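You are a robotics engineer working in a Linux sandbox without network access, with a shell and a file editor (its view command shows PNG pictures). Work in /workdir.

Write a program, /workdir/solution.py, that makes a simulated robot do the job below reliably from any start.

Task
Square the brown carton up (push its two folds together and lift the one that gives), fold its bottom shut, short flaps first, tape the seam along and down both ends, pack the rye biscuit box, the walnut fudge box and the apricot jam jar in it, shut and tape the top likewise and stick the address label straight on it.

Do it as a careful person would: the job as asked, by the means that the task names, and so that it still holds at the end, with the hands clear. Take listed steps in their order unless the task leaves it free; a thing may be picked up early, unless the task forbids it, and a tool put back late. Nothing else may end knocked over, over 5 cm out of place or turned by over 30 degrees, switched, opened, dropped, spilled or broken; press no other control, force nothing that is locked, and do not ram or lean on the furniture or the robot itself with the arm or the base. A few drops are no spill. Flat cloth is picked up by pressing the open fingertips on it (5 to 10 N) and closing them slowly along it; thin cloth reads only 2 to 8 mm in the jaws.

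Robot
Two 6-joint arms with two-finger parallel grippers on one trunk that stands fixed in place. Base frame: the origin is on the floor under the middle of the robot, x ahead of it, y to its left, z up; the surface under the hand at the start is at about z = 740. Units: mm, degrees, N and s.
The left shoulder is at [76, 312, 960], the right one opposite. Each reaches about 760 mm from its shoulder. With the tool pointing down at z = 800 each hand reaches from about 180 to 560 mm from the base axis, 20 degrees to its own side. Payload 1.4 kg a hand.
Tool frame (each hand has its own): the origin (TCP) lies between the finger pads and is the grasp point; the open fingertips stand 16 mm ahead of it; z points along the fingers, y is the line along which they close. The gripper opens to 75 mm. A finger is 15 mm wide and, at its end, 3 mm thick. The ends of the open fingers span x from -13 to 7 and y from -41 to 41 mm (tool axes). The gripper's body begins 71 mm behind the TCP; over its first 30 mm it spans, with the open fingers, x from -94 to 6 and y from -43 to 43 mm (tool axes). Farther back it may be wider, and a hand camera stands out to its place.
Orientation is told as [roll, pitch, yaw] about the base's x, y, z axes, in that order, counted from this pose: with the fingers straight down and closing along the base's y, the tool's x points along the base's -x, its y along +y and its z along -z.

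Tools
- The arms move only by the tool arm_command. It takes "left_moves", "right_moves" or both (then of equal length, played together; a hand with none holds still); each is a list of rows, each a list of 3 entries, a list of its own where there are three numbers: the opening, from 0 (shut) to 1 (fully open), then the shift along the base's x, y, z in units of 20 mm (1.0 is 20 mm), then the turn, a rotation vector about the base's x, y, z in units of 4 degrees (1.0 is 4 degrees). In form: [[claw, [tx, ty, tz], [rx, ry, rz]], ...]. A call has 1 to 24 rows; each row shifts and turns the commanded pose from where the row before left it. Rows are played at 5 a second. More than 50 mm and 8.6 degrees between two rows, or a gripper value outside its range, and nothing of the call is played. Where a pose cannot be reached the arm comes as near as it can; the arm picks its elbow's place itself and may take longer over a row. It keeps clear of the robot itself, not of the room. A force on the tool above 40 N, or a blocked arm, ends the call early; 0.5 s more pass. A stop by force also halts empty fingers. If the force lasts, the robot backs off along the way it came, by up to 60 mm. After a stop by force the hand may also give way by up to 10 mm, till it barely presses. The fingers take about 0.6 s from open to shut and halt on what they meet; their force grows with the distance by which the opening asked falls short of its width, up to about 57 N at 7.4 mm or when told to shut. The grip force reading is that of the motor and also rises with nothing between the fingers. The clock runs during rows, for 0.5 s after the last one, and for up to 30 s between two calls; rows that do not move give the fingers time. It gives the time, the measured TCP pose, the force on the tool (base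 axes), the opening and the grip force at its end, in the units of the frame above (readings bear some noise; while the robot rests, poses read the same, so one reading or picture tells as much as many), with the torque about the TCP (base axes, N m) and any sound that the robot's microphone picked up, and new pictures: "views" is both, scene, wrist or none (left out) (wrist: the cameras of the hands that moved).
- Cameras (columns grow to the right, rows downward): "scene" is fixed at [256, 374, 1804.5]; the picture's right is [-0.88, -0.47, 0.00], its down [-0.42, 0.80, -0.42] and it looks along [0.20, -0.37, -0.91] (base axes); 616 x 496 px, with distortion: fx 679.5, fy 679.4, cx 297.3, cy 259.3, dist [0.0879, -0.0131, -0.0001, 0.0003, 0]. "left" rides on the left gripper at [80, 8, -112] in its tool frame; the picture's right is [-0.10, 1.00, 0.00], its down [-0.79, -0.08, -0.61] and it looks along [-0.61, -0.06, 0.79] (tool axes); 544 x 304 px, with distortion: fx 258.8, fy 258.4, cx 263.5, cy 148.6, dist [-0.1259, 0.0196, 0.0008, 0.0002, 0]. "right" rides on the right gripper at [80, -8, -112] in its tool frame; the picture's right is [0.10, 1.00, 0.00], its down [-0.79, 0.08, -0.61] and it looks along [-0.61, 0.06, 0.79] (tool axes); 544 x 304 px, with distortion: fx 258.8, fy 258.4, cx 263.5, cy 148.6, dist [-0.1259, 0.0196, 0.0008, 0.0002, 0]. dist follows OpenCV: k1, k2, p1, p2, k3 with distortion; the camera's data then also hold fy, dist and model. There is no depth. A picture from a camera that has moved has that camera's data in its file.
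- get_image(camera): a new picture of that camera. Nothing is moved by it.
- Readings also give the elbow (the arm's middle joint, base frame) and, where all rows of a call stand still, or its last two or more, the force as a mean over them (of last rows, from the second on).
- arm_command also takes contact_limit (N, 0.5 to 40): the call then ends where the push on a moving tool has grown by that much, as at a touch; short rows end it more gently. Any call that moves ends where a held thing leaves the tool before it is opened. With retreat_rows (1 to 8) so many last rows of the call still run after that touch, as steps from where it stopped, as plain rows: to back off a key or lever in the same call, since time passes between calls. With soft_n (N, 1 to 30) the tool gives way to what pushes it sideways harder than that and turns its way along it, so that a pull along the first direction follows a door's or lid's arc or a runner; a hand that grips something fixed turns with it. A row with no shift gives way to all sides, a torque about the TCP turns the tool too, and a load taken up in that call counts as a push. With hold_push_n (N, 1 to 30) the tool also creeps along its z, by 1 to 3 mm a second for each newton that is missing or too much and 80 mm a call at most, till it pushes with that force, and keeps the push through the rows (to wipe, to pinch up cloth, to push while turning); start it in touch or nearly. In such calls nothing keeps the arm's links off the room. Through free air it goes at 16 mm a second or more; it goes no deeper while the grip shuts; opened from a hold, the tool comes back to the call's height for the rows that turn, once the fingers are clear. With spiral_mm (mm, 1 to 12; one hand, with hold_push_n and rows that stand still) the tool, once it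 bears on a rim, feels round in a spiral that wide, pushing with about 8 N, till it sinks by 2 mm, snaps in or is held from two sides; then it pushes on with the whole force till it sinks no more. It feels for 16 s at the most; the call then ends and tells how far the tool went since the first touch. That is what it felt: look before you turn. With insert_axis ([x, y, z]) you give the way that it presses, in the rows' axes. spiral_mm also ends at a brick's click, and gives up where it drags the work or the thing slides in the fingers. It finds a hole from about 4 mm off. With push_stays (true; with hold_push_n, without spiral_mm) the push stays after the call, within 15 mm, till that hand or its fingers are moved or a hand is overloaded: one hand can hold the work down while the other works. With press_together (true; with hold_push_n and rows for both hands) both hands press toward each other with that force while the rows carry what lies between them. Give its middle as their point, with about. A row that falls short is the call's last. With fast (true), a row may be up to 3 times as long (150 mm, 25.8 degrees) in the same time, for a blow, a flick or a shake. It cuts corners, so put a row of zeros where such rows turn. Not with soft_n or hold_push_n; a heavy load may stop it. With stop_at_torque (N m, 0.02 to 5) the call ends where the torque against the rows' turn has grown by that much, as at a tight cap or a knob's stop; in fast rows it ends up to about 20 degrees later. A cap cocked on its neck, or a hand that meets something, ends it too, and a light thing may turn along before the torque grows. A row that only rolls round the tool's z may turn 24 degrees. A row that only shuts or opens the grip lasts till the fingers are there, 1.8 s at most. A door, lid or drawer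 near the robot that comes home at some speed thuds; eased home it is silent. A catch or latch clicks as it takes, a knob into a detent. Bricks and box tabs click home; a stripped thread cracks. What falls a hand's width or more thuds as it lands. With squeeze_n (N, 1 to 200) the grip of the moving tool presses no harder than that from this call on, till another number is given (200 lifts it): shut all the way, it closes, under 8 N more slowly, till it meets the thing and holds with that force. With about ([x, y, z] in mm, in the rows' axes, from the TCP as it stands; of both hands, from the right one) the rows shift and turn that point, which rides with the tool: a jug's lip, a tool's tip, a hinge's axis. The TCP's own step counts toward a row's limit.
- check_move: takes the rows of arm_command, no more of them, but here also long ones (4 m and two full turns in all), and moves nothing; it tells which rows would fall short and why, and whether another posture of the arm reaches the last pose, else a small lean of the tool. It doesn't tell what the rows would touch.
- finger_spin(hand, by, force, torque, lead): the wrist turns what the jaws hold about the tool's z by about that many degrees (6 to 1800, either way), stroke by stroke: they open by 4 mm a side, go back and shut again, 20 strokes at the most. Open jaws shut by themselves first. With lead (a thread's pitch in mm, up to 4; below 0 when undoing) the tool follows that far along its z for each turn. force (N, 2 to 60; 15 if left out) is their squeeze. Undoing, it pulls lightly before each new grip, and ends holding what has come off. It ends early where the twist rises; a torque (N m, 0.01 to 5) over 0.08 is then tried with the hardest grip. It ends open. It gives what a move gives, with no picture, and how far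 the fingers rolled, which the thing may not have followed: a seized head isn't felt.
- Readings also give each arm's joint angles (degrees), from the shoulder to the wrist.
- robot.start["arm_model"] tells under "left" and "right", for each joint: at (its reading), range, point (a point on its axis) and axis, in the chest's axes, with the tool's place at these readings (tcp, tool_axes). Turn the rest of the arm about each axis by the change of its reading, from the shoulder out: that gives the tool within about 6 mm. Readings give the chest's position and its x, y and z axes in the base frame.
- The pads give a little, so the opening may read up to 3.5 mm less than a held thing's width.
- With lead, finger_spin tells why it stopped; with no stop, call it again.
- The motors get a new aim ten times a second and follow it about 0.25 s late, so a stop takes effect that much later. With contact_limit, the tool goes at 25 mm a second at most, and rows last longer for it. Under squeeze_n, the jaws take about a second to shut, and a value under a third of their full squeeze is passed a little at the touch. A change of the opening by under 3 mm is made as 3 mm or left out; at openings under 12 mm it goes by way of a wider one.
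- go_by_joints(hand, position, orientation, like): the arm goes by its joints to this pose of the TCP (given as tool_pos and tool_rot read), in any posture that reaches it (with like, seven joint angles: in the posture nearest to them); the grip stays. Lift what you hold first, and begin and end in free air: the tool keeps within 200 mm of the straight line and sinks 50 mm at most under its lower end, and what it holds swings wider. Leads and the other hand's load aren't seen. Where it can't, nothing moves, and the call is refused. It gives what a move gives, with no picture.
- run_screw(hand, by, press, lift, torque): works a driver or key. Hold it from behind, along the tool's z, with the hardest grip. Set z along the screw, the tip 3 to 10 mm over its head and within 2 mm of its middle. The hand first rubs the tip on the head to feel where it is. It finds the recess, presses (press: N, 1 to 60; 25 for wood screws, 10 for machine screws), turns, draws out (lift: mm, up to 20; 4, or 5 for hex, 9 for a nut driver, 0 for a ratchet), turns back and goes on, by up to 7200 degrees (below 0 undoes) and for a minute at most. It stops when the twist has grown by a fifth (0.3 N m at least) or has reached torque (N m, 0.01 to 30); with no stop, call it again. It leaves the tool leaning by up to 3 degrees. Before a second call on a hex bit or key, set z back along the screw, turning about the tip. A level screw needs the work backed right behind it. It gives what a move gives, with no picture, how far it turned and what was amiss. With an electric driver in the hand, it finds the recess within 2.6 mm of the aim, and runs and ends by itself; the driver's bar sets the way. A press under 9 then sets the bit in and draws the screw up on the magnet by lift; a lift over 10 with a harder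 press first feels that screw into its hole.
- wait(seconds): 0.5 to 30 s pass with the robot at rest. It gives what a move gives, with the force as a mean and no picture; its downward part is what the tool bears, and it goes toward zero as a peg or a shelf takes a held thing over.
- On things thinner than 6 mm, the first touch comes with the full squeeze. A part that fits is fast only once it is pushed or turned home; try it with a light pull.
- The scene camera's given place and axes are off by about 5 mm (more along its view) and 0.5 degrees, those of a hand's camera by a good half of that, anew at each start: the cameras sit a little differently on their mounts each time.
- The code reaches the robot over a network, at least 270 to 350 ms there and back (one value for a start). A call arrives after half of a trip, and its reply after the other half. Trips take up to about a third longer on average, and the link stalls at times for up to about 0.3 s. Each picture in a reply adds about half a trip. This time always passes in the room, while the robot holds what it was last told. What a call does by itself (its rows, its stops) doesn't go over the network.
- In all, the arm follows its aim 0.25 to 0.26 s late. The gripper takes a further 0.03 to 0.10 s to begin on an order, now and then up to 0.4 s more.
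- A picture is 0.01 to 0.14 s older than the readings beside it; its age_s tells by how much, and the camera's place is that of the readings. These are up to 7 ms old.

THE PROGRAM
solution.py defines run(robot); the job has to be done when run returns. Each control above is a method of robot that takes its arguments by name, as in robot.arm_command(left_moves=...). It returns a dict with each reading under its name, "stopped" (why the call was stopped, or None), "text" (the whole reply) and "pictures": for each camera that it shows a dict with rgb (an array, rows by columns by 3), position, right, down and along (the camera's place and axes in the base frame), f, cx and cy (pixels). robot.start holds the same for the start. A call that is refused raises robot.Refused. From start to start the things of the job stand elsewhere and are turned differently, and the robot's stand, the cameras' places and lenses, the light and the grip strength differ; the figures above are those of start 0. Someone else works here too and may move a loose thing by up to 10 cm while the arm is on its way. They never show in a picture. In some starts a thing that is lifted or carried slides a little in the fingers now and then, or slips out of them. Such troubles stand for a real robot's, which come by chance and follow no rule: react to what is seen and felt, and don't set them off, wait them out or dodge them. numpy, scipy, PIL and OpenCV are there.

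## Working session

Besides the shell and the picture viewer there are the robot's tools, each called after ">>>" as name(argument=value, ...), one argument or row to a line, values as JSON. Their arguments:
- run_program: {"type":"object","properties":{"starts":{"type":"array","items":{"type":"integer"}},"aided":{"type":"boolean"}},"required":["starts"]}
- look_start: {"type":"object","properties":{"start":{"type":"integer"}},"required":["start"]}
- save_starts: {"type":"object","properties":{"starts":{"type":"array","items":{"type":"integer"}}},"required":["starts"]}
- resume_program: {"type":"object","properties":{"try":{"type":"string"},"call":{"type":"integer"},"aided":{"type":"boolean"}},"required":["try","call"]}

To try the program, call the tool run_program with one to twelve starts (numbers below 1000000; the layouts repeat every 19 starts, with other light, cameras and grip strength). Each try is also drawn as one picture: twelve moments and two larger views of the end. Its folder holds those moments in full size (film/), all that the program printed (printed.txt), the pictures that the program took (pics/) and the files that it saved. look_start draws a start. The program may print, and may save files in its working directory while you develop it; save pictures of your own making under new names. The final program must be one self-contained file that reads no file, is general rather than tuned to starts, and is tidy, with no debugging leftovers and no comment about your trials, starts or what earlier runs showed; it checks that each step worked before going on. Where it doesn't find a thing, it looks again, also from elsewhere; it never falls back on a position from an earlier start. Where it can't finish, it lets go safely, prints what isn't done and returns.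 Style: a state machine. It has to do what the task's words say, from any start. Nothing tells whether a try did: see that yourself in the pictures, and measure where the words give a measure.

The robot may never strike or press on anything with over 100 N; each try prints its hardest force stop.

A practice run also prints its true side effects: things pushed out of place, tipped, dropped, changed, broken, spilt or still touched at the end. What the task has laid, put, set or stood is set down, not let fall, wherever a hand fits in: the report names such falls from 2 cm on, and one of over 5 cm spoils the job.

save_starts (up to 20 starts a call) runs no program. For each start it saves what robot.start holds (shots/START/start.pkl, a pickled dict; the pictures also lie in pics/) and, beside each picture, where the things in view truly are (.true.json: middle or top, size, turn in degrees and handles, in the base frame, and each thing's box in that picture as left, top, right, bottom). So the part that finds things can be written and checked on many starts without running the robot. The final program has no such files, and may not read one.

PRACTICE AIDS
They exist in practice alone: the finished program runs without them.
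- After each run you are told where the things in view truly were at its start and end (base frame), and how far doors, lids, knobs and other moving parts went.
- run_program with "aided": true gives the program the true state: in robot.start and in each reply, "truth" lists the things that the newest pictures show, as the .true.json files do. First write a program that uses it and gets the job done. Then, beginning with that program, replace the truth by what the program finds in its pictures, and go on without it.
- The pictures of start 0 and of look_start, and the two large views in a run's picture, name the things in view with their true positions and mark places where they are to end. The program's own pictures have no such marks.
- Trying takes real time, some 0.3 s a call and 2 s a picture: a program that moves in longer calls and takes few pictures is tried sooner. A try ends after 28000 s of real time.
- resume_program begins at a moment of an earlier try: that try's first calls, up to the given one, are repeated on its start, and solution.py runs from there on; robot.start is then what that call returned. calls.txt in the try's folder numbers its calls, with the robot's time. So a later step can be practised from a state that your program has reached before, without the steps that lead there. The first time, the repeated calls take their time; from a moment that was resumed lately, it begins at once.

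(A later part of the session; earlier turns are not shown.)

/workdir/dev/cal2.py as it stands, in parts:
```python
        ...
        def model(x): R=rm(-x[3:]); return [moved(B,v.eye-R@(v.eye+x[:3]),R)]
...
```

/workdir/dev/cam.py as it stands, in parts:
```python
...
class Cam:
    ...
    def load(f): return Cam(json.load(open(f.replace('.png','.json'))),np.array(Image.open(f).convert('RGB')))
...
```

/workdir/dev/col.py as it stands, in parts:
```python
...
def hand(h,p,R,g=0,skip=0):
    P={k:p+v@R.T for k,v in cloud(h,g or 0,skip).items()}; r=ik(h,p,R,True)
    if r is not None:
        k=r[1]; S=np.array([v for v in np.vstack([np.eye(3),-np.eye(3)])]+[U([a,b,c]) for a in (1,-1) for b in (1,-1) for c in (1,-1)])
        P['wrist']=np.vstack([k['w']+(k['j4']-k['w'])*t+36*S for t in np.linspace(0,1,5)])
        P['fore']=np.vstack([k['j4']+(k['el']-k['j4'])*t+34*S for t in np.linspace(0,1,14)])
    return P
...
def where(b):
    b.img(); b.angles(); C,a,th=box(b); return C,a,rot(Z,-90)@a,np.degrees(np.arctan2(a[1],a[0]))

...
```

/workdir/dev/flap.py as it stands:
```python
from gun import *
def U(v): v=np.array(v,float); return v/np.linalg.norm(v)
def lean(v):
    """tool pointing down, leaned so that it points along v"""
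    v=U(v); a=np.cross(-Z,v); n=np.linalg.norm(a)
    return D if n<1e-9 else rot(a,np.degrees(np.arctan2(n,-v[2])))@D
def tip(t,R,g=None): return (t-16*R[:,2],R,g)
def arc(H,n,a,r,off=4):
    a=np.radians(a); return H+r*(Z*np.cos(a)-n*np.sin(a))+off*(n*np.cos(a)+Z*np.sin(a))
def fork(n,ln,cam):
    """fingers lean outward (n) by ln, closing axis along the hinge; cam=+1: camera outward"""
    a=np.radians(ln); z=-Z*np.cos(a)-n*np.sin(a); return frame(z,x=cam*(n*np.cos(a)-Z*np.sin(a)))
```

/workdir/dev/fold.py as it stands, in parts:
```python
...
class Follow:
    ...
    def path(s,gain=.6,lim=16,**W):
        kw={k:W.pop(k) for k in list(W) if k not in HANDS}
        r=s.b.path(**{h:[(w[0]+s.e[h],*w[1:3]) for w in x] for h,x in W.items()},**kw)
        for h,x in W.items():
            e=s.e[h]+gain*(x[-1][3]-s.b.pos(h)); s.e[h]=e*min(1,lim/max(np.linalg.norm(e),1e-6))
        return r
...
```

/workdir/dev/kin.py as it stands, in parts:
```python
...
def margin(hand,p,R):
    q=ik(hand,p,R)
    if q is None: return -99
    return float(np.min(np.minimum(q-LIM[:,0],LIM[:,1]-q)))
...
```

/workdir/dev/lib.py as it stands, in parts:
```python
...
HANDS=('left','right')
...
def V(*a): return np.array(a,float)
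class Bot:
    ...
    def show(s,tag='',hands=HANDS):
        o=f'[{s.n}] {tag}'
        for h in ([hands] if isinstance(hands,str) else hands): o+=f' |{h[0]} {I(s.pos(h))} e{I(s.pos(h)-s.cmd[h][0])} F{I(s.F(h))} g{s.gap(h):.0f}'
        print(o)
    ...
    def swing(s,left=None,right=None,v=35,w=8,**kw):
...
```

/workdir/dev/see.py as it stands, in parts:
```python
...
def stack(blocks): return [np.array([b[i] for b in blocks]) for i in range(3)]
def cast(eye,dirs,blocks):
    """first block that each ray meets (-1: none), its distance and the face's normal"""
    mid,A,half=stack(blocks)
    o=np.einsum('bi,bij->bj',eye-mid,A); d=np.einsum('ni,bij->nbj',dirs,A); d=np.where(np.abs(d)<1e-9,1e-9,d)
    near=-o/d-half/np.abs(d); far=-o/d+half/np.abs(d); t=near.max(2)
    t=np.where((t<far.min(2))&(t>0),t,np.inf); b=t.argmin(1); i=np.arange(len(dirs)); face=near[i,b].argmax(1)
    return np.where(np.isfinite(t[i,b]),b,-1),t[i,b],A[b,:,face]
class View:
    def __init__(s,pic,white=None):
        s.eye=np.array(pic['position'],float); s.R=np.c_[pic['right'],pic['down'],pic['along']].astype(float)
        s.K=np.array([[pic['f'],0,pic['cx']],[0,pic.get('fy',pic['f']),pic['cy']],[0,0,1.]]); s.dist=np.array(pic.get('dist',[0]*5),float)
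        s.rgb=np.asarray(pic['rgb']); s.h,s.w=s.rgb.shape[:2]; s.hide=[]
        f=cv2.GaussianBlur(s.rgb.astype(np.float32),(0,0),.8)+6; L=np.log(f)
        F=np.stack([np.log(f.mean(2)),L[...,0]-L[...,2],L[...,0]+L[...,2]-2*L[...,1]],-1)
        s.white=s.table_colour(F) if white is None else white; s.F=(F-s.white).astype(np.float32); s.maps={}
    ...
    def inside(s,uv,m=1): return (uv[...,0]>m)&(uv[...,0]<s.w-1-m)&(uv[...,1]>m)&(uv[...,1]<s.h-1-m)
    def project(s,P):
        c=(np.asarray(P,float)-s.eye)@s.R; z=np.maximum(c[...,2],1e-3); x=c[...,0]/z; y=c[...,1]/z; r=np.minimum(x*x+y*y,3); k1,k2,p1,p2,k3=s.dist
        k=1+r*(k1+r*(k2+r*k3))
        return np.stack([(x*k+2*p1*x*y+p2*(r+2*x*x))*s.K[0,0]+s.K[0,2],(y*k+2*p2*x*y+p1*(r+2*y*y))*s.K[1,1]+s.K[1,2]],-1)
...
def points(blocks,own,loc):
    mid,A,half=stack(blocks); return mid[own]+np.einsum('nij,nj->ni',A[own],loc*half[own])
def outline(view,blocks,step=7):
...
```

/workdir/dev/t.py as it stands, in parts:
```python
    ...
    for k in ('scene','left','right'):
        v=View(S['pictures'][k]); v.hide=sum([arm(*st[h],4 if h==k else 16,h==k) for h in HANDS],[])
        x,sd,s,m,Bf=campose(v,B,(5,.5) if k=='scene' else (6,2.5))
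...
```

```bash
cd /workdir; cat > solution.py <<'E'
import sys; sys.path.insert(0,'/workdir/dev')
from fold import *
def run(robot):
    b=Bot(robot); b.verb=100; rng=np.random.default_rng(2); out=[]
    park={'left':(V(330,540,960),D,1),'right':(V(330,-540,960),D,1)}
    b.swing(**park); b.img(); b.img('right'); c=V(*b.T['brown carton']['centre'])
    for h,nm in (('left','walnut fudge box'),('right','red tape gun')):
        t=b.T[nm]; y=(t['yaw']+90)%180-90
        if h=='left': p,R=V(*t['centre'][:2],765),rot(Z,y+180*(y<-30))@D
        else: p,R=V(*t['handles'][0])+rot(Z,t['yaw'])@V(50,0,0),rot(Z,t['yaw'])@D
        b.swing(**{h:(p+Z*50,R,1)}); b.mv(h,p,v=10); b.jaw(h,0,squeeze_n=40 if h=='left' else 200); b.mv(h,V(*p[:2],940),v=15)
        n=0
        while n<36:
            p=V(rng.uniform(330,520),c[1]-60+SIDE[h]*50+rng.uniform(-100,100),rng.uniform(860,1000)); R=O[rng.integers(len(O))]
            if margin(h,p,R)<5: continue
            qa,qb=ik(h,*b.cmd[h]),ik(h,p,R); ok=True
            for u in np.linspace(0,1,12):
                pp,RR=fk(h,qa+(qb-qa)*u)[:2]; P=np.vstack(list(hand(h,pp,RR,1).values())+[pp+np.array([[x,y,z] for x in ((-70,70) if h=='left' else (-200,120)) for y in ((-30,30) if h=='left' else (-60,100)) for z in (-30,30)])@RR.T])
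                if P[:,2].min()<830 or P[:,0].max()>c[0]+240 or (P[P[:,0]<170][:,2]<900).any() or P[:,0].min()<70 or (P[:,1]*SIDE[h]).min()<-230: ok=False;break
            if not ok: continue
            b.swing(**{h:(p,R,0)}); b.img(h); n+=1
            if nm in b.fresh: out.append(dict(h=h,t=b.T[nm],p=b.pos(h),R=b.ori(h),q=np.delete(b.last[h+'_joint angles'],2),qa=qa,qb=qb))
        b.swing(**{h:(*park[h][:2],0)})
        pickle.dump(out,open('held.pkl','wb'))
E
```

```text
(no output)
```

>>> run_program(
  starts=[7,2],
  aided=true,
)

```text
start 7: the simulator could not run this start; take another

start 2: the program ran to its end; ended at 317 s after 162 calls; force stops 0; side effects: parcel gun is still touched; parcel fudge is still touched; picture: runs/087_start2/film.png
truly, at the start (base frame, mm): brown carton middle [382.0, 147.0, 742.0], turned -86.0 degrees; rye biscuit box middle [450.0, 390.0, 760.0], turned -90.0 degrees; brown carton inside top [335.0, 144.0, 818.0], turned -86.0 degrees; walnut fudge box middle [356.0, 426.0, 758.0], turned 100.0 degrees; apricot jam jar middle [545.0, 380.0, 765.0], turned -90.0 degrees; address label middle [535.0, -170.0, 815.0], turned -90.0 degrees; brown carton back bottom flap middle [301.0, -8.0, 751.0], turned to 0.0 degrees (shut 90.0, open 0.0); brown carton back wall middle [392.0, -2.0, 751.0], turned to 178.0 degrees (shut 90.0, open 0.0); brown carton front bottom flap middle [291.0, 141.0, 742.0], turned to 0.0 degrees (shut 90.0, open 0.0); brown carton left bottom flap middle [293.0, 167.0, 748.0], turned to 0.0 degrees (shut 90.0, open 0.0); brown carton left wall middle [380.0, 172.0, 748.0], turned to 2.0 degrees (shut 90.0, open 0.0); brown carton back top flap middle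 [483.0, 4.0, 751.0], turned to 0.0 degrees (shut 90.0, open 0.0); brown carton left top flap middle [468.0, 178.0, 748.0], turned to 0.0 degrees (shut 90.0, open 0.0); brown carton front top flap middle [473.0, 153.0, 742.0], turned to 0.0 degrees (shut 90.0, open 0.0); label feeder middle [565.0, -170.0, 777.0], turned -90.0 degrees; red tape gun middle [436.0, -305.0, 769.0], turned 0.0 degrees
truly, at the end (base frame, mm): rye biscuit box middle [450.0, 390.0, 760.0], turned -90.0 degrees; brown carton inside top [335.0, 144.0, 818.0], turned -86.0 degrees; walnut fudge box middle [336.0, 538.0, 953.0], turned 1.0 degrees; apricot jam jar middle [545.0, 380.0, 765.0], turned -90.0 degrees; address label middle [535.0, -170.0, 815.0], turned -90.0 degrees; red tape gun middle [382.0, -526.0, 950.0], turned -6.0 degrees; brown carton left wall middle [380.0, 172.0, 748.0], turned to 2.0 degrees (shut 90.0, open 0.0); brown carton left bottom flap middle [293.0, 167.0, 748.0], turned to 0.0 degrees (shut 90.0, open 0.0); brown carton left top flap middle [468.0, 178.0, 748.0], turned to 0.0 degrees (shut 90.0, open 0.0)
truly, parts that move: brown carton back bottom flap turns from 90 (shut) to 0 (open) degrees: 0 at the start, 0 to 0 on the way, 0 at the end; brown carton back wall turns from 90 (shut) to 0 (open) degrees: 178 at the start, 178 to 178 on the way, 178 at the end; brown carton front bottom flap turns from 90 (shut) to 0 (open) degrees: 0 at the start, 0 to 0 on the way, 0 at the end; brown carton left bottom flap turns from 90 (shut) to 0 (open) degrees: 0 at the start, 0 to 0 on the way, 0 at the end; brown carton left wall turns from 90 (shut) to 0 (open) degrees: 2 at the start, 2 to 2 on the way, 2 at the end; brown carton back top flap turns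 from 90 (shut) to 0 (open) degrees: 0 at the start, 0 to 0 on the way, 0 at the end; brown carton left top flap turns from 90 (shut) to 0 (open) degrees: 0 at the start, 0 to 0 on the way, 0 at the end; brown carton front top flap turns from 90 (shut) to 0 (open) degrees: 0 at the start, 0 to 0 on the way, 0 at the end
```

```bash
cd /workdir/dev; ls ../runs/087_start7 2>/dev/null; cat ../runs/087_start7/printed.txt 2>/dev/null | tail -3; cat > cal3.py <<'E'
from see import *
from scipy.optimize import least_squares
import sys
for run in sys.argv[1:]:
  out=pickle.load(open(f'/workdir/runs/{run}/held.pkl','rb'))
  for h,W in (('left',1.2),('right',4.5)):
    O=[o for o in out if o['h']==h]; P=np.array([o['t']['centre'] for o in O])
    def taus(o,c):
        p,R,J=fk(h,o['q']); t=0
        for at,w in ((V(-35,0,-110),9),(c,W)): t=t+(J[3:].T@np.cross(R@at,-Z*w)+J[:3].T@(-Z*w))/1000
        return t
    for name in ('none','off','off+tau','off+sign','off+dir','off+tau+sign'):
        def res(x):
            r=[]
            for o in O:
                dq=x[3:9]*(name!='none'); t=taus(o,x[:3])
                if 'tau' in name: dq=dq+x[9:15]*t
                if 'sign' in name: dq=dq+x[15:21]*np.tanh(t/.03)
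                if 'dir' in name: dq=dq+x[9:15]*np.sign(o['qb']-o['qa'])
                p0,R0_=fk(h,o['q'])[:2]; p,R=fk(h,o['q']+dq)[:2]; r.append(o['p']+p-p0+R@R0_.T@o['R']@x[:3]-o['t']['centre'])
            return np.r_[np.ravel(r),x[3:]/3]
        s=least_squares(res,np.zeros(21)); r=s.fun[:3*len(O)].reshape(-1,3); x=s.x
        print(run,h,len(O),name,'rms',r.std(0),'max %.1f'%np.linalg.norm(r,axis=1).max(),'c',x[:3],'off',x[3:9],x[9:15],x[15:])
E
python3 cal3.py 087_start2
```

```text
log.jsonl
pics
printed.txt
solution.py
087_start2 left 36 none rms [1.4 1.3 1.6] max 6.3 c [-2.8  0.4  8.8] off [0. 0. 0. 0. 0. 0.] [0. 0. 0. 0. 0. 0.] [0. 0. 0. 0. 0. 0.]
087_start2 left 36 off rms [1.  1.2 1. ] max 3.0 c [-3.3 -0.7  7.4] off [-0.2  0.5 -0.4  0.8  0.3 -0.1] [0. 0. 0. 0. 0. 0.] [0. 0. 0. 0. 0. 0.]
087_start2 left 36 off+tau rms [0.7 1.  0.6] max 2.4 c [-3.  -0.9  9.2] off [-0.3  0.3 -1.4  0.5  0.2 -0.1] [ 0.  -0.1  0.4  0.4  1.   0.6] [0. 0. 0. 0. 0. 0.]
087_start2 left 36 off+sign rms [0.7 1.2 0.9] max 2.8 c [-3.2 -0.4  8. ] off [-0.2  0.2 -0.3  0.8  0.3  0.5] [-0.  0.  0.  0. -0.  0.] [-0.   0.2 -0.3  0.2  0.   0.6]
087_start2 left 36 off+dir rms [0.8 0.9 0.8] max 2.3 c [-3.4 -0.7  7.5] off [-0.2  0.6 -0.6  1.   0.2 -0. ] [-0.1 -0.1  0.  -0.2 -0.  -0.1] [0. 0. 0. 0. 0. 0.]
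087_start2 left 36 off+tau+sign rms [0.7 1.1 0.6] max 2.3 c [-3.  -0.8  9.3] off [-0.3  0.1 -0.7  0.5  0.2  0.2] [-0.  -0.1  0.4  0.3  0.7 -0.4] [-0.   0.1 -0.7  0.1  0.1  0.4]
087_start2 right 36 none rms [2.6 1.8 3.3] max 15.5 c [-53.3  13.3   7.1] off [0. 0. 0. 0. 0. 0.] [0. 0. 0. 0. 0. 0.] [0. 0. 0. 0. 0. 0.]
087_start2 right 36 off rms [1.1 1.  0.7] max 3.5 c [-55.5  17.    5.1] off [-1.2  0.5  0.2  1.3 -1.1  0.1] [0. 0. 0. 0. 0. 0.] [0. 0. 0. 0. 0. 0.]
087_start2 right 36 off+tau rms [1.  1.  0.6] max 2.8 c [-55.4  17.1   6.2] off [-1.2  0.4  0.3  1.1 -1.2  0.1] [ 0.  -0.  -0.   0.3  0.3  0.9] [0. 0. 0. 0. 0. 0.]
087_start2 right 36 off+sign rms [0.9 1.  0.7] max 2.7 c [-55.6  16.9   4.9] off [-1.2  0.3  0.   1.2 -1.2  0. ] [ 0.  0.  0. -0. -0.  0.] [ 0.   0.3  0.   0.3 -0.1  1.6]
087_start2 right 36 off+dir rms [1.1 0.9 0.6] max 2.8 c [-55.5  17.    5.1] off [-1.2  0.5  0.2  1.3 -1.2  0. ] [-0.1 -0.  -0.  -0.1 -0.1 -0.8] [0. 0. 0. 0. 0. 0.]
087_start2 right 36 off+tau+sign rms [0.9 1.  0.6] max 2.6 c [-55.5  17.    5.8] off [-1.2  0.3  0.1  1.1 -1.2  0.2] [ 0.  -0.  -0.   0.2  0.3  0.1] [ 0.   0.3  0.1  0.2 -0.1  1.6]
```

```bash
cd /workdir/dev; cat > x1.py <<'E'
from see import *
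ims=[]
for run in ('086_start7','086_start2'):
    out,T=pickle.load(open(f'/workdir/runs/{run}/cal.pkl','rb'))
    for nm,w in (('label feeder',110),('red tape gun',190)):
        c=V(*T[nm]['centre']); S=[]
        for o in out:
            v=View(o['pic']); uv=v.project(c); d=np.linalg.norm(c-v.eye)
            if v.inside(uv,40) and uv[1]<150: S.append((d,v,uv))
        for d,v,uv in sorted(S,key=lambda s:s[0])[:2]:
            k=200/(w*260/d); ims.append(cv2.warpAffine(v.rgb,np.array([[k,0,200-k*uv[0]],[0,k,200-k*uv[1]]]),(400,400),flags=cv2.INTER_CUBIC))
ims=(ims+[ims[0]*0]*8)[:8]
cv2.imwrite('/workdir/v/a.png',np.vstack([np.hstack(ims[:4]),np.hstack(ims[4:])])[...,::-1])
# fingertips
for run in ('086_start7','086_start2'):
    out,T=pickle.load(open(f'/workdir/runs/{run}/cal.pkl','rb'))
    for h in HANDS:
        O=[o for o in out if o['h']==h]; o=O[0]; v=View(o['pic']); m=np.max([cv2.GaussianBlur(x['pic']['rgb'].mean(2),(0,0),.7) for x in O[:6]],0)
        print(run,h,(v.eye-o['p'])@o['R'],o['pic']['f'],[v.project(o['p']+o['R']@V(7,s*39,16)) for s in (1,-1)])
        for s in (1,-1):
            uv=v.project(o['p']+o['R']@V(7,s*39,16)).astype(int); w=m[uv[1]-22:uv[1]+22,uv[0]-22:uv[0]+22]; dark=w<(np.percentile(w,3)+np.percentile(w,70))/2; r=np.nonzero(dark.sum(1)>=2)[0][0]
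            print('   ',np.nonzero(dark[r+1])[0].mean()+uv[0]-22,r+uv[1]-22)
E
timeout 100 python3 x1.py
```

```text
086_start7 left [  81.4    7.3 -111.4] 258.8 [array([332.3, 109.9]), array([196.7, 121.6])]
    334.5 103
    195.0 116
086_start7 right [  80.1   -6.9 -111.1] 258.8 [array([330.1, 119.4]), array([193.5, 107.8])]
    331.5 120
    194.0 109
086_start2 left [  80.5    8.1 -111.8] 258.8 [array([330.7, 108.6]), array([194.9, 119.9])]
    333.5 110
    194.5 121
086_start2 right [  80.    -8.3 -111.4] 258.8 [array([332.9, 119.7]), array([196.7, 107.7])]
    331.5 123
    193.5 111
```

View /workdir/v/a.png

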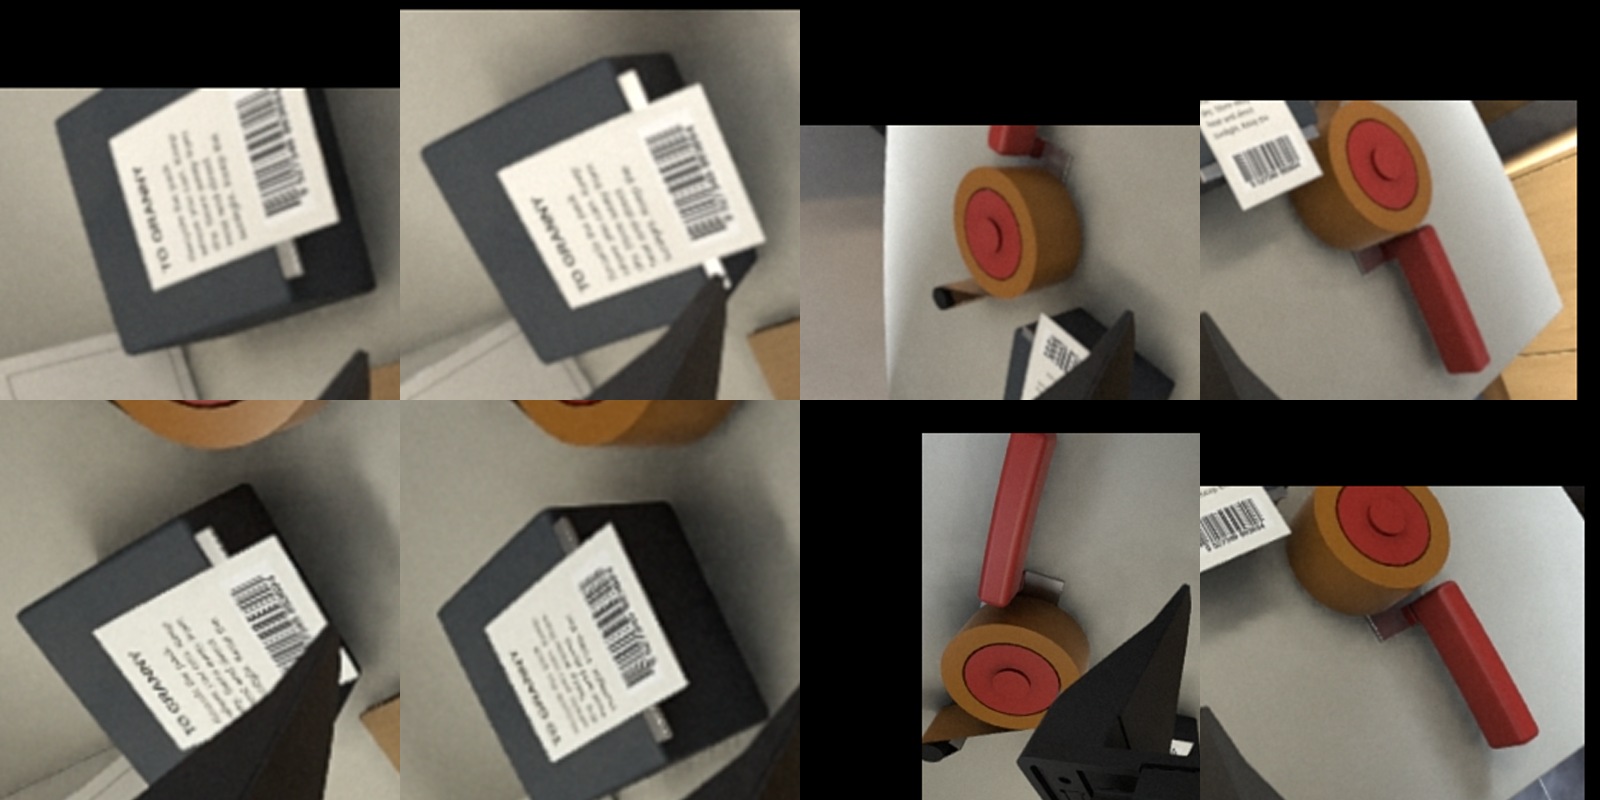

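```bash
mkdir -p /workdir/src; cd /workdir/src; cat > a_arms.py <<'E'
"""Square a carton up, shut and tape it, pack it and label it, with two arms.

Lengths are in mm, angles in degrees, forces in N. The parts, in order: geometry,
the arms, the cameras, what is known of the room, and the job as a state machine.
"""
from collections import namedtuple

import cv2
import numpy as np
from scipy.ndimage import gaussian_filter1d
from scipy.sparse.csgraph import dijkstra
from scipy.spatial.transform import Rotation


class Trouble(Exception):
    """A step did not work."""


class Blocked(Trouble):
    """An arm met something."""


# ---------------------------------------------------------------- geometry

X, Y, Z = np.eye(3)
DOWN = np.diag([-1., 1., -1.])
TABLE = 740.

# aim: where the tool is to be once the joints have given way, if that is not p.
Pose = namedtuple('Pose', 'p R grip aim', defaults=(None, None, None))
Block = namedtuple('Block', 'mid axes half stuff')


def vec(*values):
    return np.array(values, float)


def norm(v):
    return np.linalg.norm(v, axis=-1)


def unit(v):
    return np.asarray(v, float) / norm(v)


def sin(angle):
    return np.sin(np.radians(angle))


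def cos(angle):
    return np.cos(np.radians(angle))


def atan2(y, x):
    return np.degrees(np.arctan2(y, x))


def wrap(angle, period=360):
    return (angle + period / 2) % period - period / 2


def ramp(x, zero, one):
    return np.clip((x - zero) / (one - zero), 0, 1)


def turn(rotvec):
    return cv2.Rodrigues(np.radians(rotvec).astype(float))[0]


def turn_of(R):
    return np.degrees(Rotation.from_matrix(R).as_rotvec())


def rot(axis, angle):
    return turn(unit(axis) * angle)


def heading(azimuth, dip=0):
    return vec(cos(azimuth) * cos(dip), sin(azimuth) * cos(dip), -sin(dip))


def frame(z, y=None, x=None):
    """Axes with the given z, and y or x as near to the given one as can be."""
    z = unit(z)
    if y is None:
        y = np.cross(z, x)
    y = unit(y - z * (y @ z))
    return np.column_stack([np.cross(y, z), y, z])


def block(mid, size, stuff='robot', axes=np.eye(3)):
    return Block(np.asarray(mid, float), axes, np.asarray(size, float) / 2, stuff)


def drum(mid, radius, height, stuff):
    return [block(mid, (1.966 * radius, .526 * radius, height), stuff, rot(Z, t)) for t in range(0, 180, 30)]


def sheet(corner, u, v, thickness=3.5):
    normal = unit(np.cross(u, v))
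    axes = np.column_stack([unit(u), unit(v), normal])
    return block(corner + (u + v) / 2, (norm(u), norm(v), thickness), 'card', axes)


def moved(blocks, p, R):
    return [Block(p + R @ b.mid, R @ b.axes, b.half, b.stuff) for b in blocks]


def stacked(blocks):
    return [np.array([b[i] for b in blocks]) for i in range(3)]


def distances(points, blocks):
    """From each point to the nearest block; below zero inside it."""
    mid, axes, half = stacked(blocks)
    local = points @ axes.transpose(1, 0, 2).reshape(3, -1) - np.einsum('bi,bij->bj', mid, axes).ravel()
    out = np.abs(local.reshape(points.shape[:-1] + (-1, 3))) - half
    return (norm(np.maximum(out, 0)) + np.minimum(out.max(-1), 0)).min(-1)


# ---------------------------------------------------------------- the arms

HANDS = ('left', 'right')
SIDE = {'left': 1, 'right': -1}
OTHER = {'left': 'right', 'right': 'left'}
LIMITS = np.array([[-148, 173], [-88, 118], [2, 175], [-88, 88], [2, 178], [-118, 118]], float)
STIFFNESS = vec(300, 280, 300, 15, 14, 11)  # N m per radian
UPPER_ARM, FOREARM, ELBOW_BEND = 264., np.hypot(245, 60), atan2(60, 245)
OPENING = 75.
BODY = [block((-80, 0, 440), (450, 860, 870)), block((-60, 0, 1300), (150, 150, 900))]


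def solve(hand, p, R):
    """Joint angles for a pose, and by how many degrees they stay inside their limits."""
    side = SIDE[hand]
    wrist = p - 166.3 * R[:, 2] - 44 * R[:, 0] - (60, 300 * side, 960)
    swivel = atan2(wrist[1], wrist[0])
    local = rot(Z, -swivel) @ R
    yaw = atan2(local[1, 2], np.hypot(local[0, 2], local[2, 2]))
    pitch = atan2(-local[2, 2], local[0, 2])
    rest = (rot(Y, pitch) @ rot(Z, yaw)).T @ local
    out, up = norm(wrist[:2]) - 20 - 74 * cos(pitch), wrist[2] + 74 * sin(pitch)
    span = max(np.hypot(out, up), 20)
    shoulder, elbow = np.degrees(np.arccos(np.clip([
        (UPPER_ARM ** 2 + span ** 2 - FOREARM ** 2) / (2 * UPPER_ARM * span),
        (UPPER_ARM ** 2 + FOREARM ** 2 - span ** 2) / (2 * UPPER_ARM * FOREARM)], -1, 1)))
    lift = 90 - atan2(up, out) - shoulder
    fore = lift + 90 - elbow + ELBOW_BEND
    roll = atan2(rest[2, 1], rest[1, 1])
    q = vec(-side * swivel, lift, 90 + fore - lift, pitch - fore, 90 + side * yaw, -side * roll)
    slack = min((q - LIMITS[:, 0]).min(), (LIMITS[:, 1] - q).min(), .6 * (UPPER_ARM + FOREARM - span))
    return q, slack


def slack(hand, pose):
    return solve(hand, pose.p, pose.R)[1]


def chain(hand, q):
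    """For rows of joint angles: the TCP, the tool's axes, and a point and the axis of each joint."""
    side = SIDE[hand]
    q = np.atleast_2d(q) - (0, 0, 90, 0, 90, 0)
    links = (((0, 0, 0), -side * Z), ((20, 0, 0), Y), ((0, 0, 264), Y),
             ((245, 0, 60), Y), ((74, 0, 0), side * Z), ((0, 0, 0), -side * X))
    at, R, points, axes = vec(60, 300 * side, 960), np.tile(np.eye(3), (len(q), 1, 1)), [], []
    for angles, (step, axis) in zip(q.T, links):
        at = at + R @ vec(*step)
        points.append(at)
        axes.append(R @ axis)
        R = R @ Rotation.from_rotvec(np.radians(angles)[:, None] * axis).as_matrix()
    R = R @ rot(Y, 90)
    return at + R @ vec(44, 0, 166.3), R, np.stack(points, 1), np.stack(axes, 1)


def pose_of(hand, q):
    p, R = chain(hand, q)[:2]
    return Pose(p[0], R[0])


def offset_pose(hand, pose, offsets):
    return pose_of(hand, solve(hand, pose.p, pose.R)[0] + offsets)


def pushing(hand, pose, *loads):
    """What to command so that the soft joints leave the tool at pose while it exerts loads (force, point)."""
    q = solve(hand, pose.p, pose.R)[0]
    points, axes = (part[0] for part in chain(hand, q)[2:])
    torque = sum((np.cross(at - points, force) * axes).sum(1) for force, at in loads) / 1000
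    return pose_of(hand, q + np.degrees(torque / STIFFNESS))._replace(grip=pose.grip, aim=pose.p)


def tip_corner(R, along, grip=0):
    """The corner of the fingertips that leads along that direction, in tool axes."""
    local = R.T @ along
    return vec(7 if local[0] > 0 else -13, (3 + grip * OPENING / 2) * np.sign(local[1]), 16)


def balls(hand, q, grip, load=()):
    """Middles and radii of balls that cover the arm, for rows of joint angles."""
    half = grip * OPENING / 2
    finger = ((-3, 2, 9, 9), (-6, 4, -6, 13), (-28, 4, -10, 11), (-8, 7, -28, 15), (-48, 6, -30, 14),
              (-10, 9, -54, 17), (-42, 9, -54, 17), (-76, 9, -54, 17))
    tool = [(x, s * (half + y), z, r) for x, y, z, r in finger for s in (1, -1)]
    tool += [(x, y, -80, 19) for x in (-78, -44, -10) for y in (-29, 0, 29)]
    tool += [(-80, 0, -106, 20), (-44, 0, -115, 35), (-44, 0, -150, 35)]
    tool += [(x, 8 * SIDE[hand], -112, r) for x, r in ((10, 11), (32, 11), (54, 11), (80, 21))]
    tool = np.array(tool + list(load), float)
    p, R, points, _ = chain(hand, q)
    middles, radii = [p[:, None] + tool[:, :3] @ R.transpose(0, 2, 1)], list(tool[:, 3])
    for a, b, count, radius in ((4, 3, 3, 37), (3, 2, 7, 36), (2, 1, 7, 38)):
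        along = np.linspace(0, 1, count)[:, None]
        middles.append(points[:, a, None] + (points[:, b, None] - points[:, a, None]) * along)
        radii += [radius] * count
    return np.concatenate(middles, 1), np.array(radii)


def arm_blocks(hand, pose, pad):
    """The arm as the cameras see it; the fingers and their base come first."""
    blocks = []
    for s in (1, -1):
        for z, back in ((8, -20), (-8, -38), (-24, -58), (-40, -80), (-60, -95)):
            thick = 3 + (24 - z) * .27
            mid = ((back + 7) / 2, s * (pose.grip * OPENING + thick) / 2, z)
            blocks.append(block(mid, vec(7 - back, thick, 18) + pad))
    blocks += [block((-44, 0, -82), vec(104, 96, 30) + pad), block((-44, 0, -150), vec(66, 66, 120) + pad),
               block((35, 8 * SIDE[hand], -112), vec(120, 24, 26) + pad)]
    blocks = moved(blocks, pose.p, pose.R)
    points = chain(hand, solve(hand, pose.p, pose.R)[0])[2][0]
    for a, b in zip(points[1:4], points[2:5]):
        axes = frame(b - a, y=np.cross(b - a, Z) + 1e-6)
        blocks.append(block((a + b) / 2, vec(80, 90, norm(b - a) + 50) + pad, axes=axes))
    return blocks


class Arms:
    """Both arms, in true poses: the joints' offsets are taken out of readings and commands."""

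    def __init__(self, robot):
        self.robot = robot
        self.reply = robot.start
        self.offsets = {hand: np.zeros(6) for hand in HANDS}
        self.trim = {hand: np.zeros(3) for hand in HANDS}
        self.load = {hand: () for hand in HANDS}
        self.sent = {hand: self.reading(hand) for hand in HANDS}
        self.heard = ''
        self.random = np.random.default_rng(0)

    def gap(self, hand):
        return self.reply[hand + '_finger_gap']

    def force(self, hand):
        return vec(*self.reply[hand + '_ft_force'])

    def reading(self, hand):
        R = Rotation.from_euler('xyz', self.reply[hand + '_tool_rot'], degrees=True).as_matrix() @ DOWN
        return Pose(vec(*self.reply[hand + '_tool_pos']), R, float(np.clip(self.gap(hand) / OPENING, 0, 1)))

    def pose(self, hand):
        reading = self.reading(hand)
        return offset_pose(hand, reading, self.offsets[hand])._replace(grip=reading.grip)

    def goal(self, hand):
        return offset_pose(hand, self.sent[hand], self.offsets[hand])._replace(grip=self.sent[hand].grip)

    def wait(self, seconds):
        self.reply = self.robot.wait(seconds=seconds)

    def play(self, tracks, **options):
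        """Plays one pose a row for each hand; tells whether a touch that was asked for ended it."""
        count = max(map(len, tracks.values()))
        for first in range(0, count, 24):
            moves, sent = {}, dict(self.sent)
            for hand, track in tracks.items():
                rows = moves[hand + '_moves'] = []
                for i in range(first, min(first + 24, count)):
                    pose = track[min(i, len(track) - 1)]
                    new = offset_pose(hand, pose, -self.offsets[hand])._replace(grip=float(pose.grip))
                    shift, swing = new.p - sent[hand].p, turn_of(new.R @ sent[hand].R.T)
                    rows.append([new.grip, (shift / 20).tolist(), (swing / 4).tolist()])
                    sent[hand] = new
            self.reply = self.robot.arm_command(**moves, **options)
            self.sent = sent
            text, stopped = self.reply['text'], self.reply['stopped']
            self.heard += ' '.join(line for line in text.split('\n') if 'heard' in line)
            for hand in tracks:
                if stopped or hand + ' hand out of reach' in text:
                    self.sent[hand] = self.reading(hand)._replace(grip=sent[hand].grip)
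            if stopped and 'contact_limit' in options:
                return True
            if stopped:
                raise Blocked(str(stopped))
        return False

    def move(self, step=30, swing=7, rest=0, learn=0, **given):
        """Goes straight through the poses given for each hand, both in step.

        learn is the share of the last pose's miss that is added to the moves that follow.
        """
        ways = {hand: given.pop(hand) for hand in HANDS if hand in given}
        ways = {hand: way if isinstance(way, list) else [way] for hand, way in ways.items()}
        now = {hand: self.goal(hand) for hand in ways}
        tracks = {hand: [] for hand in ways}
        for k in range(max(map(len, ways.values()))):
            to = {}
            for hand, way in ways.items():
                p, R, grip, _ = way[min(k, len(way) - 1)]
                to[hand] = Pose(now[hand].p if p is None else p + self.trim[hand],
                                now[hand].R if R is None else R, now[hand].grip if grip is None else grip)
            turns = {hand: turn_of(to[hand].R @ now[hand].R.T) for hand in ways}
            need = max(max(norm(to[hand].p - now[hand].p) / step, norm(turns[hand]) / swing) for hand in ways)
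            count = max(int(np.ceil(need - .01)), 1)
            for hand in ways:
                for part in np.arange(1, count + 1) / count:
                    p = now[hand].p + (to[hand].p - now[hand].p) * part
                    tracks[hand].append(Pose(p, turn(turns[hand] * part) @ now[hand].R, to[hand].grip))
            now = to
        touched = self.play({hand: track + track[-1:] * rest for hand, track in tracks.items()}, **given)
        if learn and not touched:
            for hand, way in ways.items():
                self.correct(hand, way[-1], learn)
        return touched

    def correct(self, hand, pose, share):
        if pose.p is not None:
            trim = self.trim[hand] + share * ((pose.p if pose.aim is None else pose.aim) - self.pose(hand).p)
            self.trim[hand] = trim * min(1, 16 / max(norm(trim), 1e-6))

    def shift(self, hand, by, grip=None, **options):
        return self.move(**{hand: Pose(self.goal(hand).p - self.trim[hand] + by, None, grip)}, **options)

    def jaws(self, hand, grip, **options):
        self.move(**{hand: Pose(None, None, grip)}, rest=2, **options)

    def clearance(self, hand, q, grip, blocks, other=None):
        """For rows of joint angles, how far each of the arm's balls is from the blocks and the other arm."""
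        middles, radii = balls(hand, q, grip, self.load[hand])
        name = OTHER[hand]
        other = self.pose(name) if other is None else other
        theirs, sizes = balls(name, solve(name, other.p, other.R)[0], other.grip, self.load[name])
        squares = (middles ** 2).sum(-1)[..., None] + (theirs[0] ** 2).sum(-1) - 2 * middles @ theirs[0].T
        apart = (np.sqrt(np.maximum(squares, 0)) - sizes).min(-1)
        return np.minimum(np.minimum(distances(middles, blocks + BODY), apart), middles[..., 2] - TABLE) - radii

    def route(self, hand, start, end, blocks):
        """Joint angles to pass through on a way that keeps clear of everything."""
        grip = max(start.grip, end.grip)
        ends = np.array([solve(hand, pose.p, pose.R)[0] for pose in (start, end)])
        at_ends = self.clearance(hand, ends, grip, blocks)
        weights = vec(6, 6, 5, 4, 3.5, 2)

        def free(q, margin):
            away = norm((q[:, None] - ends) * weights)[..., None]
            need = np.minimum((at_ends - 3 + .12 * away).min(1), margin)
            return (self.clearance(hand, q, grip, blocks) >= need).all(1)

        def between(a, b):
            return np.linspace(a, b, int(norm((b - a) * weights) / 14) + 2)

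        nodes = list(ends)
        for pose in (start, end):
            for by in (Z * 45, Z * 110, -pose.R[:, 2] * 45, -pose.R[:, 2] * 100):
                nodes.append(np.clip(solve(hand, pose.p + by, pose.R)[0], LIMITS[:, 0] + 3, LIMITS[:, 1] - 3))
        for margin, spread in ((22, 8), (20, 16), (14, 28), (8, 20), (2, 35)):
            line = ends[0] + (ends[1] - ends[0]) * self.random.uniform(-.1, 1.1, (90, 1))
            drawn = line + self.random.normal(size=(90, 6)) * spread + vec(0, -.6, 0, 0, 0, 0) * spread
            drawn = np.vstack([nodes[2:], np.clip(drawn, LIMITS[:, 0] + 3, LIMITS[:, 1] - 3)])
            graph = np.vstack([ends, drawn[free(drawn, margin)]])
            cost, tried = norm((graph[:, None] - graph) * weights) + 15, set()
            for _ in range(120):
                length, before = dijkstra(cost, indices=1, return_predecessors=True)
                if not np.isfinite(length[0]):
                    break
                way = [0]
                while way[-1] != 1:
                    way.append(before[way[-1]])
                for a, b in zip(way, way[1:]):
                    if (a, b) not in tried and not free(between(graph[a], graph[b]), margin).all():
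                        cost[a, b] = cost[b, a] = 0
                        break
                    tried.add((a, b))
                else:
                    return graph[way]
        raise Trouble(f'the {hand} arm finds no free way')

    def travel(self, hand, pose, blocks, step=35):
        """Goes to a pose through free air, round the blocks, and notes by how much it missed."""
        start = self.goal(hand)
        pose = pose._replace(grip=start.grip if pose.grip is None else pose.grip)
        if slack(hand, pose) < 0:
            raise Trouble(f'the {hand} arm cannot reach its place')
        way, track = self.route(hand, start, pose, blocks), []
        for a, b in zip(way, way[1:]):
            p, R = chain(hand, np.linspace(a, b, 21))[:2]
            swing = norm(turn_of(R[1:] @ R[:-1].transpose(0, 2, 1))).max()
            count = int(20 * max(norm(np.diff(p, axis=0)).max() / step, swing / 7.5)) + 1
            track += [Pose(*row, pose.grip) for row in zip(*chain(hand, np.linspace(a, b, count + 1)[1:])[:2])]
        self.trim[hand] = np.zeros(3)
        self.play({hand: track})
        self.correct(hand, pose, .9)


E
cat > b_eyes.py <<'E'
# ---------------------------------------------------------------- the cameras

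# How much a pixel looks like each stuff, from its lightness, red over blue and purple over green,
# all as logarithms and counted from the table's.
STUFFS = {
    'card': lambda l, r, p: (ramp(r, .14, .28) * ramp(r, 1.25, 1) * ramp(p, -.42, -.26) * ramp(p, .45, .25)
                             * ramp(l, -2.4, -1.9)),
    'blue': lambda l, r, p: ramp(r, -.2, -.38) * ramp(l, -1.9, -1.5),
    'yellow': lambda l, r, p: ramp(r, .3, .55) * ramp(p, -.2, -.36),
    'jar': lambda l, r, p: np.maximum(ramp(r, .14, .28) * ramp(p, -.14, -.26), ramp(r, .55, .75)),
    'roll': lambda l, r, p: ramp(r, .45, .7) * ramp(p, .55, .3),
    'red': lambda l, r, p: ramp(r, .25, .45) * ramp(p, .25, .45),
    'dark': lambda l, r, p: ramp(l, -.35, -.6) * ramp(r, .12, 0),
    'white': lambda l, r, p: ramp(l, -.35, 0) * ramp(r, .22, .1),
}
EDGES = [(k, np.roll([0, i, j], k)) for k in range(3) for i in (1, -1) for j in (1, -1)]
FINGERTIPS = np.array([[7, 39.7, 16], [7, -39.7, 16]])
PLAN_STEP, PLAN_CORNER, PLAN_SHAPE = 4, vec(100, -760), (200, 380)


class View:
    """A picture, its camera, and the arms' readings when it was taken."""

    def __init__(self, camera, picture, readings, white=None):
        self.camera, self.readings = camera, readings
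        self.told = Pose(vec(*picture['position']), np.column_stack([picture[k] for k in ('right', 'down', 'along')]))
        self.eye, self.R = self.told[:2]
        self.K = np.array([[picture['f'], 0, picture['cx']],
                           [0, picture.get('fy', picture['f']), picture['cy']], [0, 0, 1.]])
        self.dist = vec(*picture.get('dist', [0] * 5))
        self.rgb = np.asarray(picture['rgb'])
        self.hands, self.hidden, self.maps = readings, [], {}
        smooth = cv2.GaussianBlur(self.rgb.astype(np.float32), (0, 0), .8) + 6
        red, green, blue = np.moveaxis(np.log(smooth), -1, 0)
        colour = np.stack([np.log(smooth.mean(2)), red - blue, red + blue - 2 * green], -1)
        self.white = self.table_colour(colour) if white is None else white
        self.colour = (colour - self.white).astype(np.float32)

    def table_colour(self, colour):
        grid = np.mgrid[200:700:8, -600:600:8].reshape(2, -1).T
        uv = self.project(np.column_stack([grid, np.full(len(grid), TABLE)]))
        uv = uv[self.inside(uv)].astype(int)
        seen = colour[uv[:, 1], uv[:, 0]] if len(uv) > 300 else colour.reshape(-1, 3)
        light = seen[seen[:, 0] > np.percentile(seen[:, 0], 90) - .6]
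        if (light[:, 0] < 5.52).mean() > .1:
            light = light[light[:, 0] < 5.52]
        return np.median(light[light[:, 1] < np.percentile(light[:, 1], 12) + .2], 0)

    def inside(self, uv, border=1):
        return ((uv > border) & (uv < vec(*self.rgb.shape[1::-1]) - 1 - border)).all(-1)

    def project(self, points):
        local = (points - self.eye) @ self.R
        x, y = np.moveaxis(local[..., :2] / np.maximum(local[..., 2:], 1e-3), -1, 0)
        k1, k2, p1, p2, k3 = self.dist
        r = np.minimum(x * x + y * y, 3)
        k = 1 + r * (k1 + r * (k2 + r * k3))
        bent = np.stack([x * k + 2 * p1 * x * y + p2 * (r + 2 * x * x),
                         y * k + 2 * p2 * x * y + p1 * (r + 2 * y * y)], -1)
        return np.where((r < 3)[..., None], bent * np.diag(self.K)[:2] + self.K[:2, 2], -1e4)

    def rays(self, uv):
        flat = cv2.undistortPointsIter(uv.reshape(-1, 1, 2), self.K, self.dist, None, None, (3, 20, 1e-7))
        rays = np.column_stack([flat.reshape(-1, 2), np.ones(len(flat))]) @ self.R.T
        return rays / norm(rays)[:, None]

    def like(self, stuff):
        if stuff not in self.maps:
            self.maps[stuff] = STUFFS[stuff](*np.moveaxis(self.colour, -1, 0)).astype(np.float32)
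        return self.maps[stuff]

    @staticmethod
    def sample(image, uv):
        uv = uv.astype(np.float32)
        return cv2.remap(image, uv[..., 0], uv[..., 1], cv2.INTER_LINEAR, borderMode=cv2.BORDER_REPLICATE)

    def uncovered(self, blocks):
        """1 where the picture shows none of the blocks."""
        mask = np.ones(self.rgb.shape[:2], np.uint8)
        signs = np.array([(i, j, k) for i in (1, -1) for j in (1, -1) for k in (1, -1)])
        for b in blocks:
            local = (b.mid + (signs * b.half) @ b.axes.T - self.eye) @ self.R
            if local[:, 2].max() > 15:
                uv = local[:, :2] / np.maximum(local[:, 2:], 15) * np.diag(self.K)[:2] + self.K[:2, 2]
                cv2.fillConvexPoly(mask, cv2.convexHull(uv.astype(np.int32)), 0)
        return mask.astype(np.float32)

    def plan(self, image, height, covers=()):
        """The image as seen from straight above at that height, and where it is valid."""
        grid = np.moveaxis(np.indices(PLAN_SHAPE), 0, -1) * PLAN_STEP + PLAN_CORNER
        uv = self.project(np.dstack([grid, np.full(PLAN_SHAPE, height)]))
        valid = self.inside(uv) * self.sample(self.uncovered(self.hidden + list(covers)), uv)
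        return self.sample(image, uv), valid.astype(np.float32)

    def cast(self, rays, blocks):
        """The first block that each ray meets (-1 for none), how far off it is and its normal there."""
        mid, axes, half = stacked(blocks)
        origin = np.einsum('bi,bij->bj', self.eye - mid, axes)
        way = (rays @ axes.transpose(1, 0, 2).reshape(3, -1)).reshape(len(rays), -1, 3)
        way = np.where(np.abs(way) < 1e-9, 1e-9, way)
        near, far = -origin / way - half / np.abs(way), -origin / way + half / np.abs(way)
        depth = near.max(2)
        depth = np.where((depth < far.min(2)) & (depth > 0), depth, 1e9)
        first, each = depth.argmin(1), np.arange(len(rays))
        normal = axes[first, :, near[each, first].argmax(1)]
        return np.where(depth[each, first] < 1e9, first, -1), depth[each, first], normal

    def outline(self, blocks):
        """Samples on the edges that show: their block, place on it, outward normal and the stuff behind."""
        samples = []
        for i, b in enumerate(blocks):
            scale = self.K[0, 0] / max(norm(b.mid - self.eye), 60)
            for k, middle in EDGES:
                count = min(int(2 * b.half[k] * scale / 7 + .5), 24)
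                samples += [(i, k, *(middle + np.eye(3)[k] * ((2 * j + 1) / count - 1))) for j in range(count)]
        samples = np.array(samples).reshape(-1, 5)
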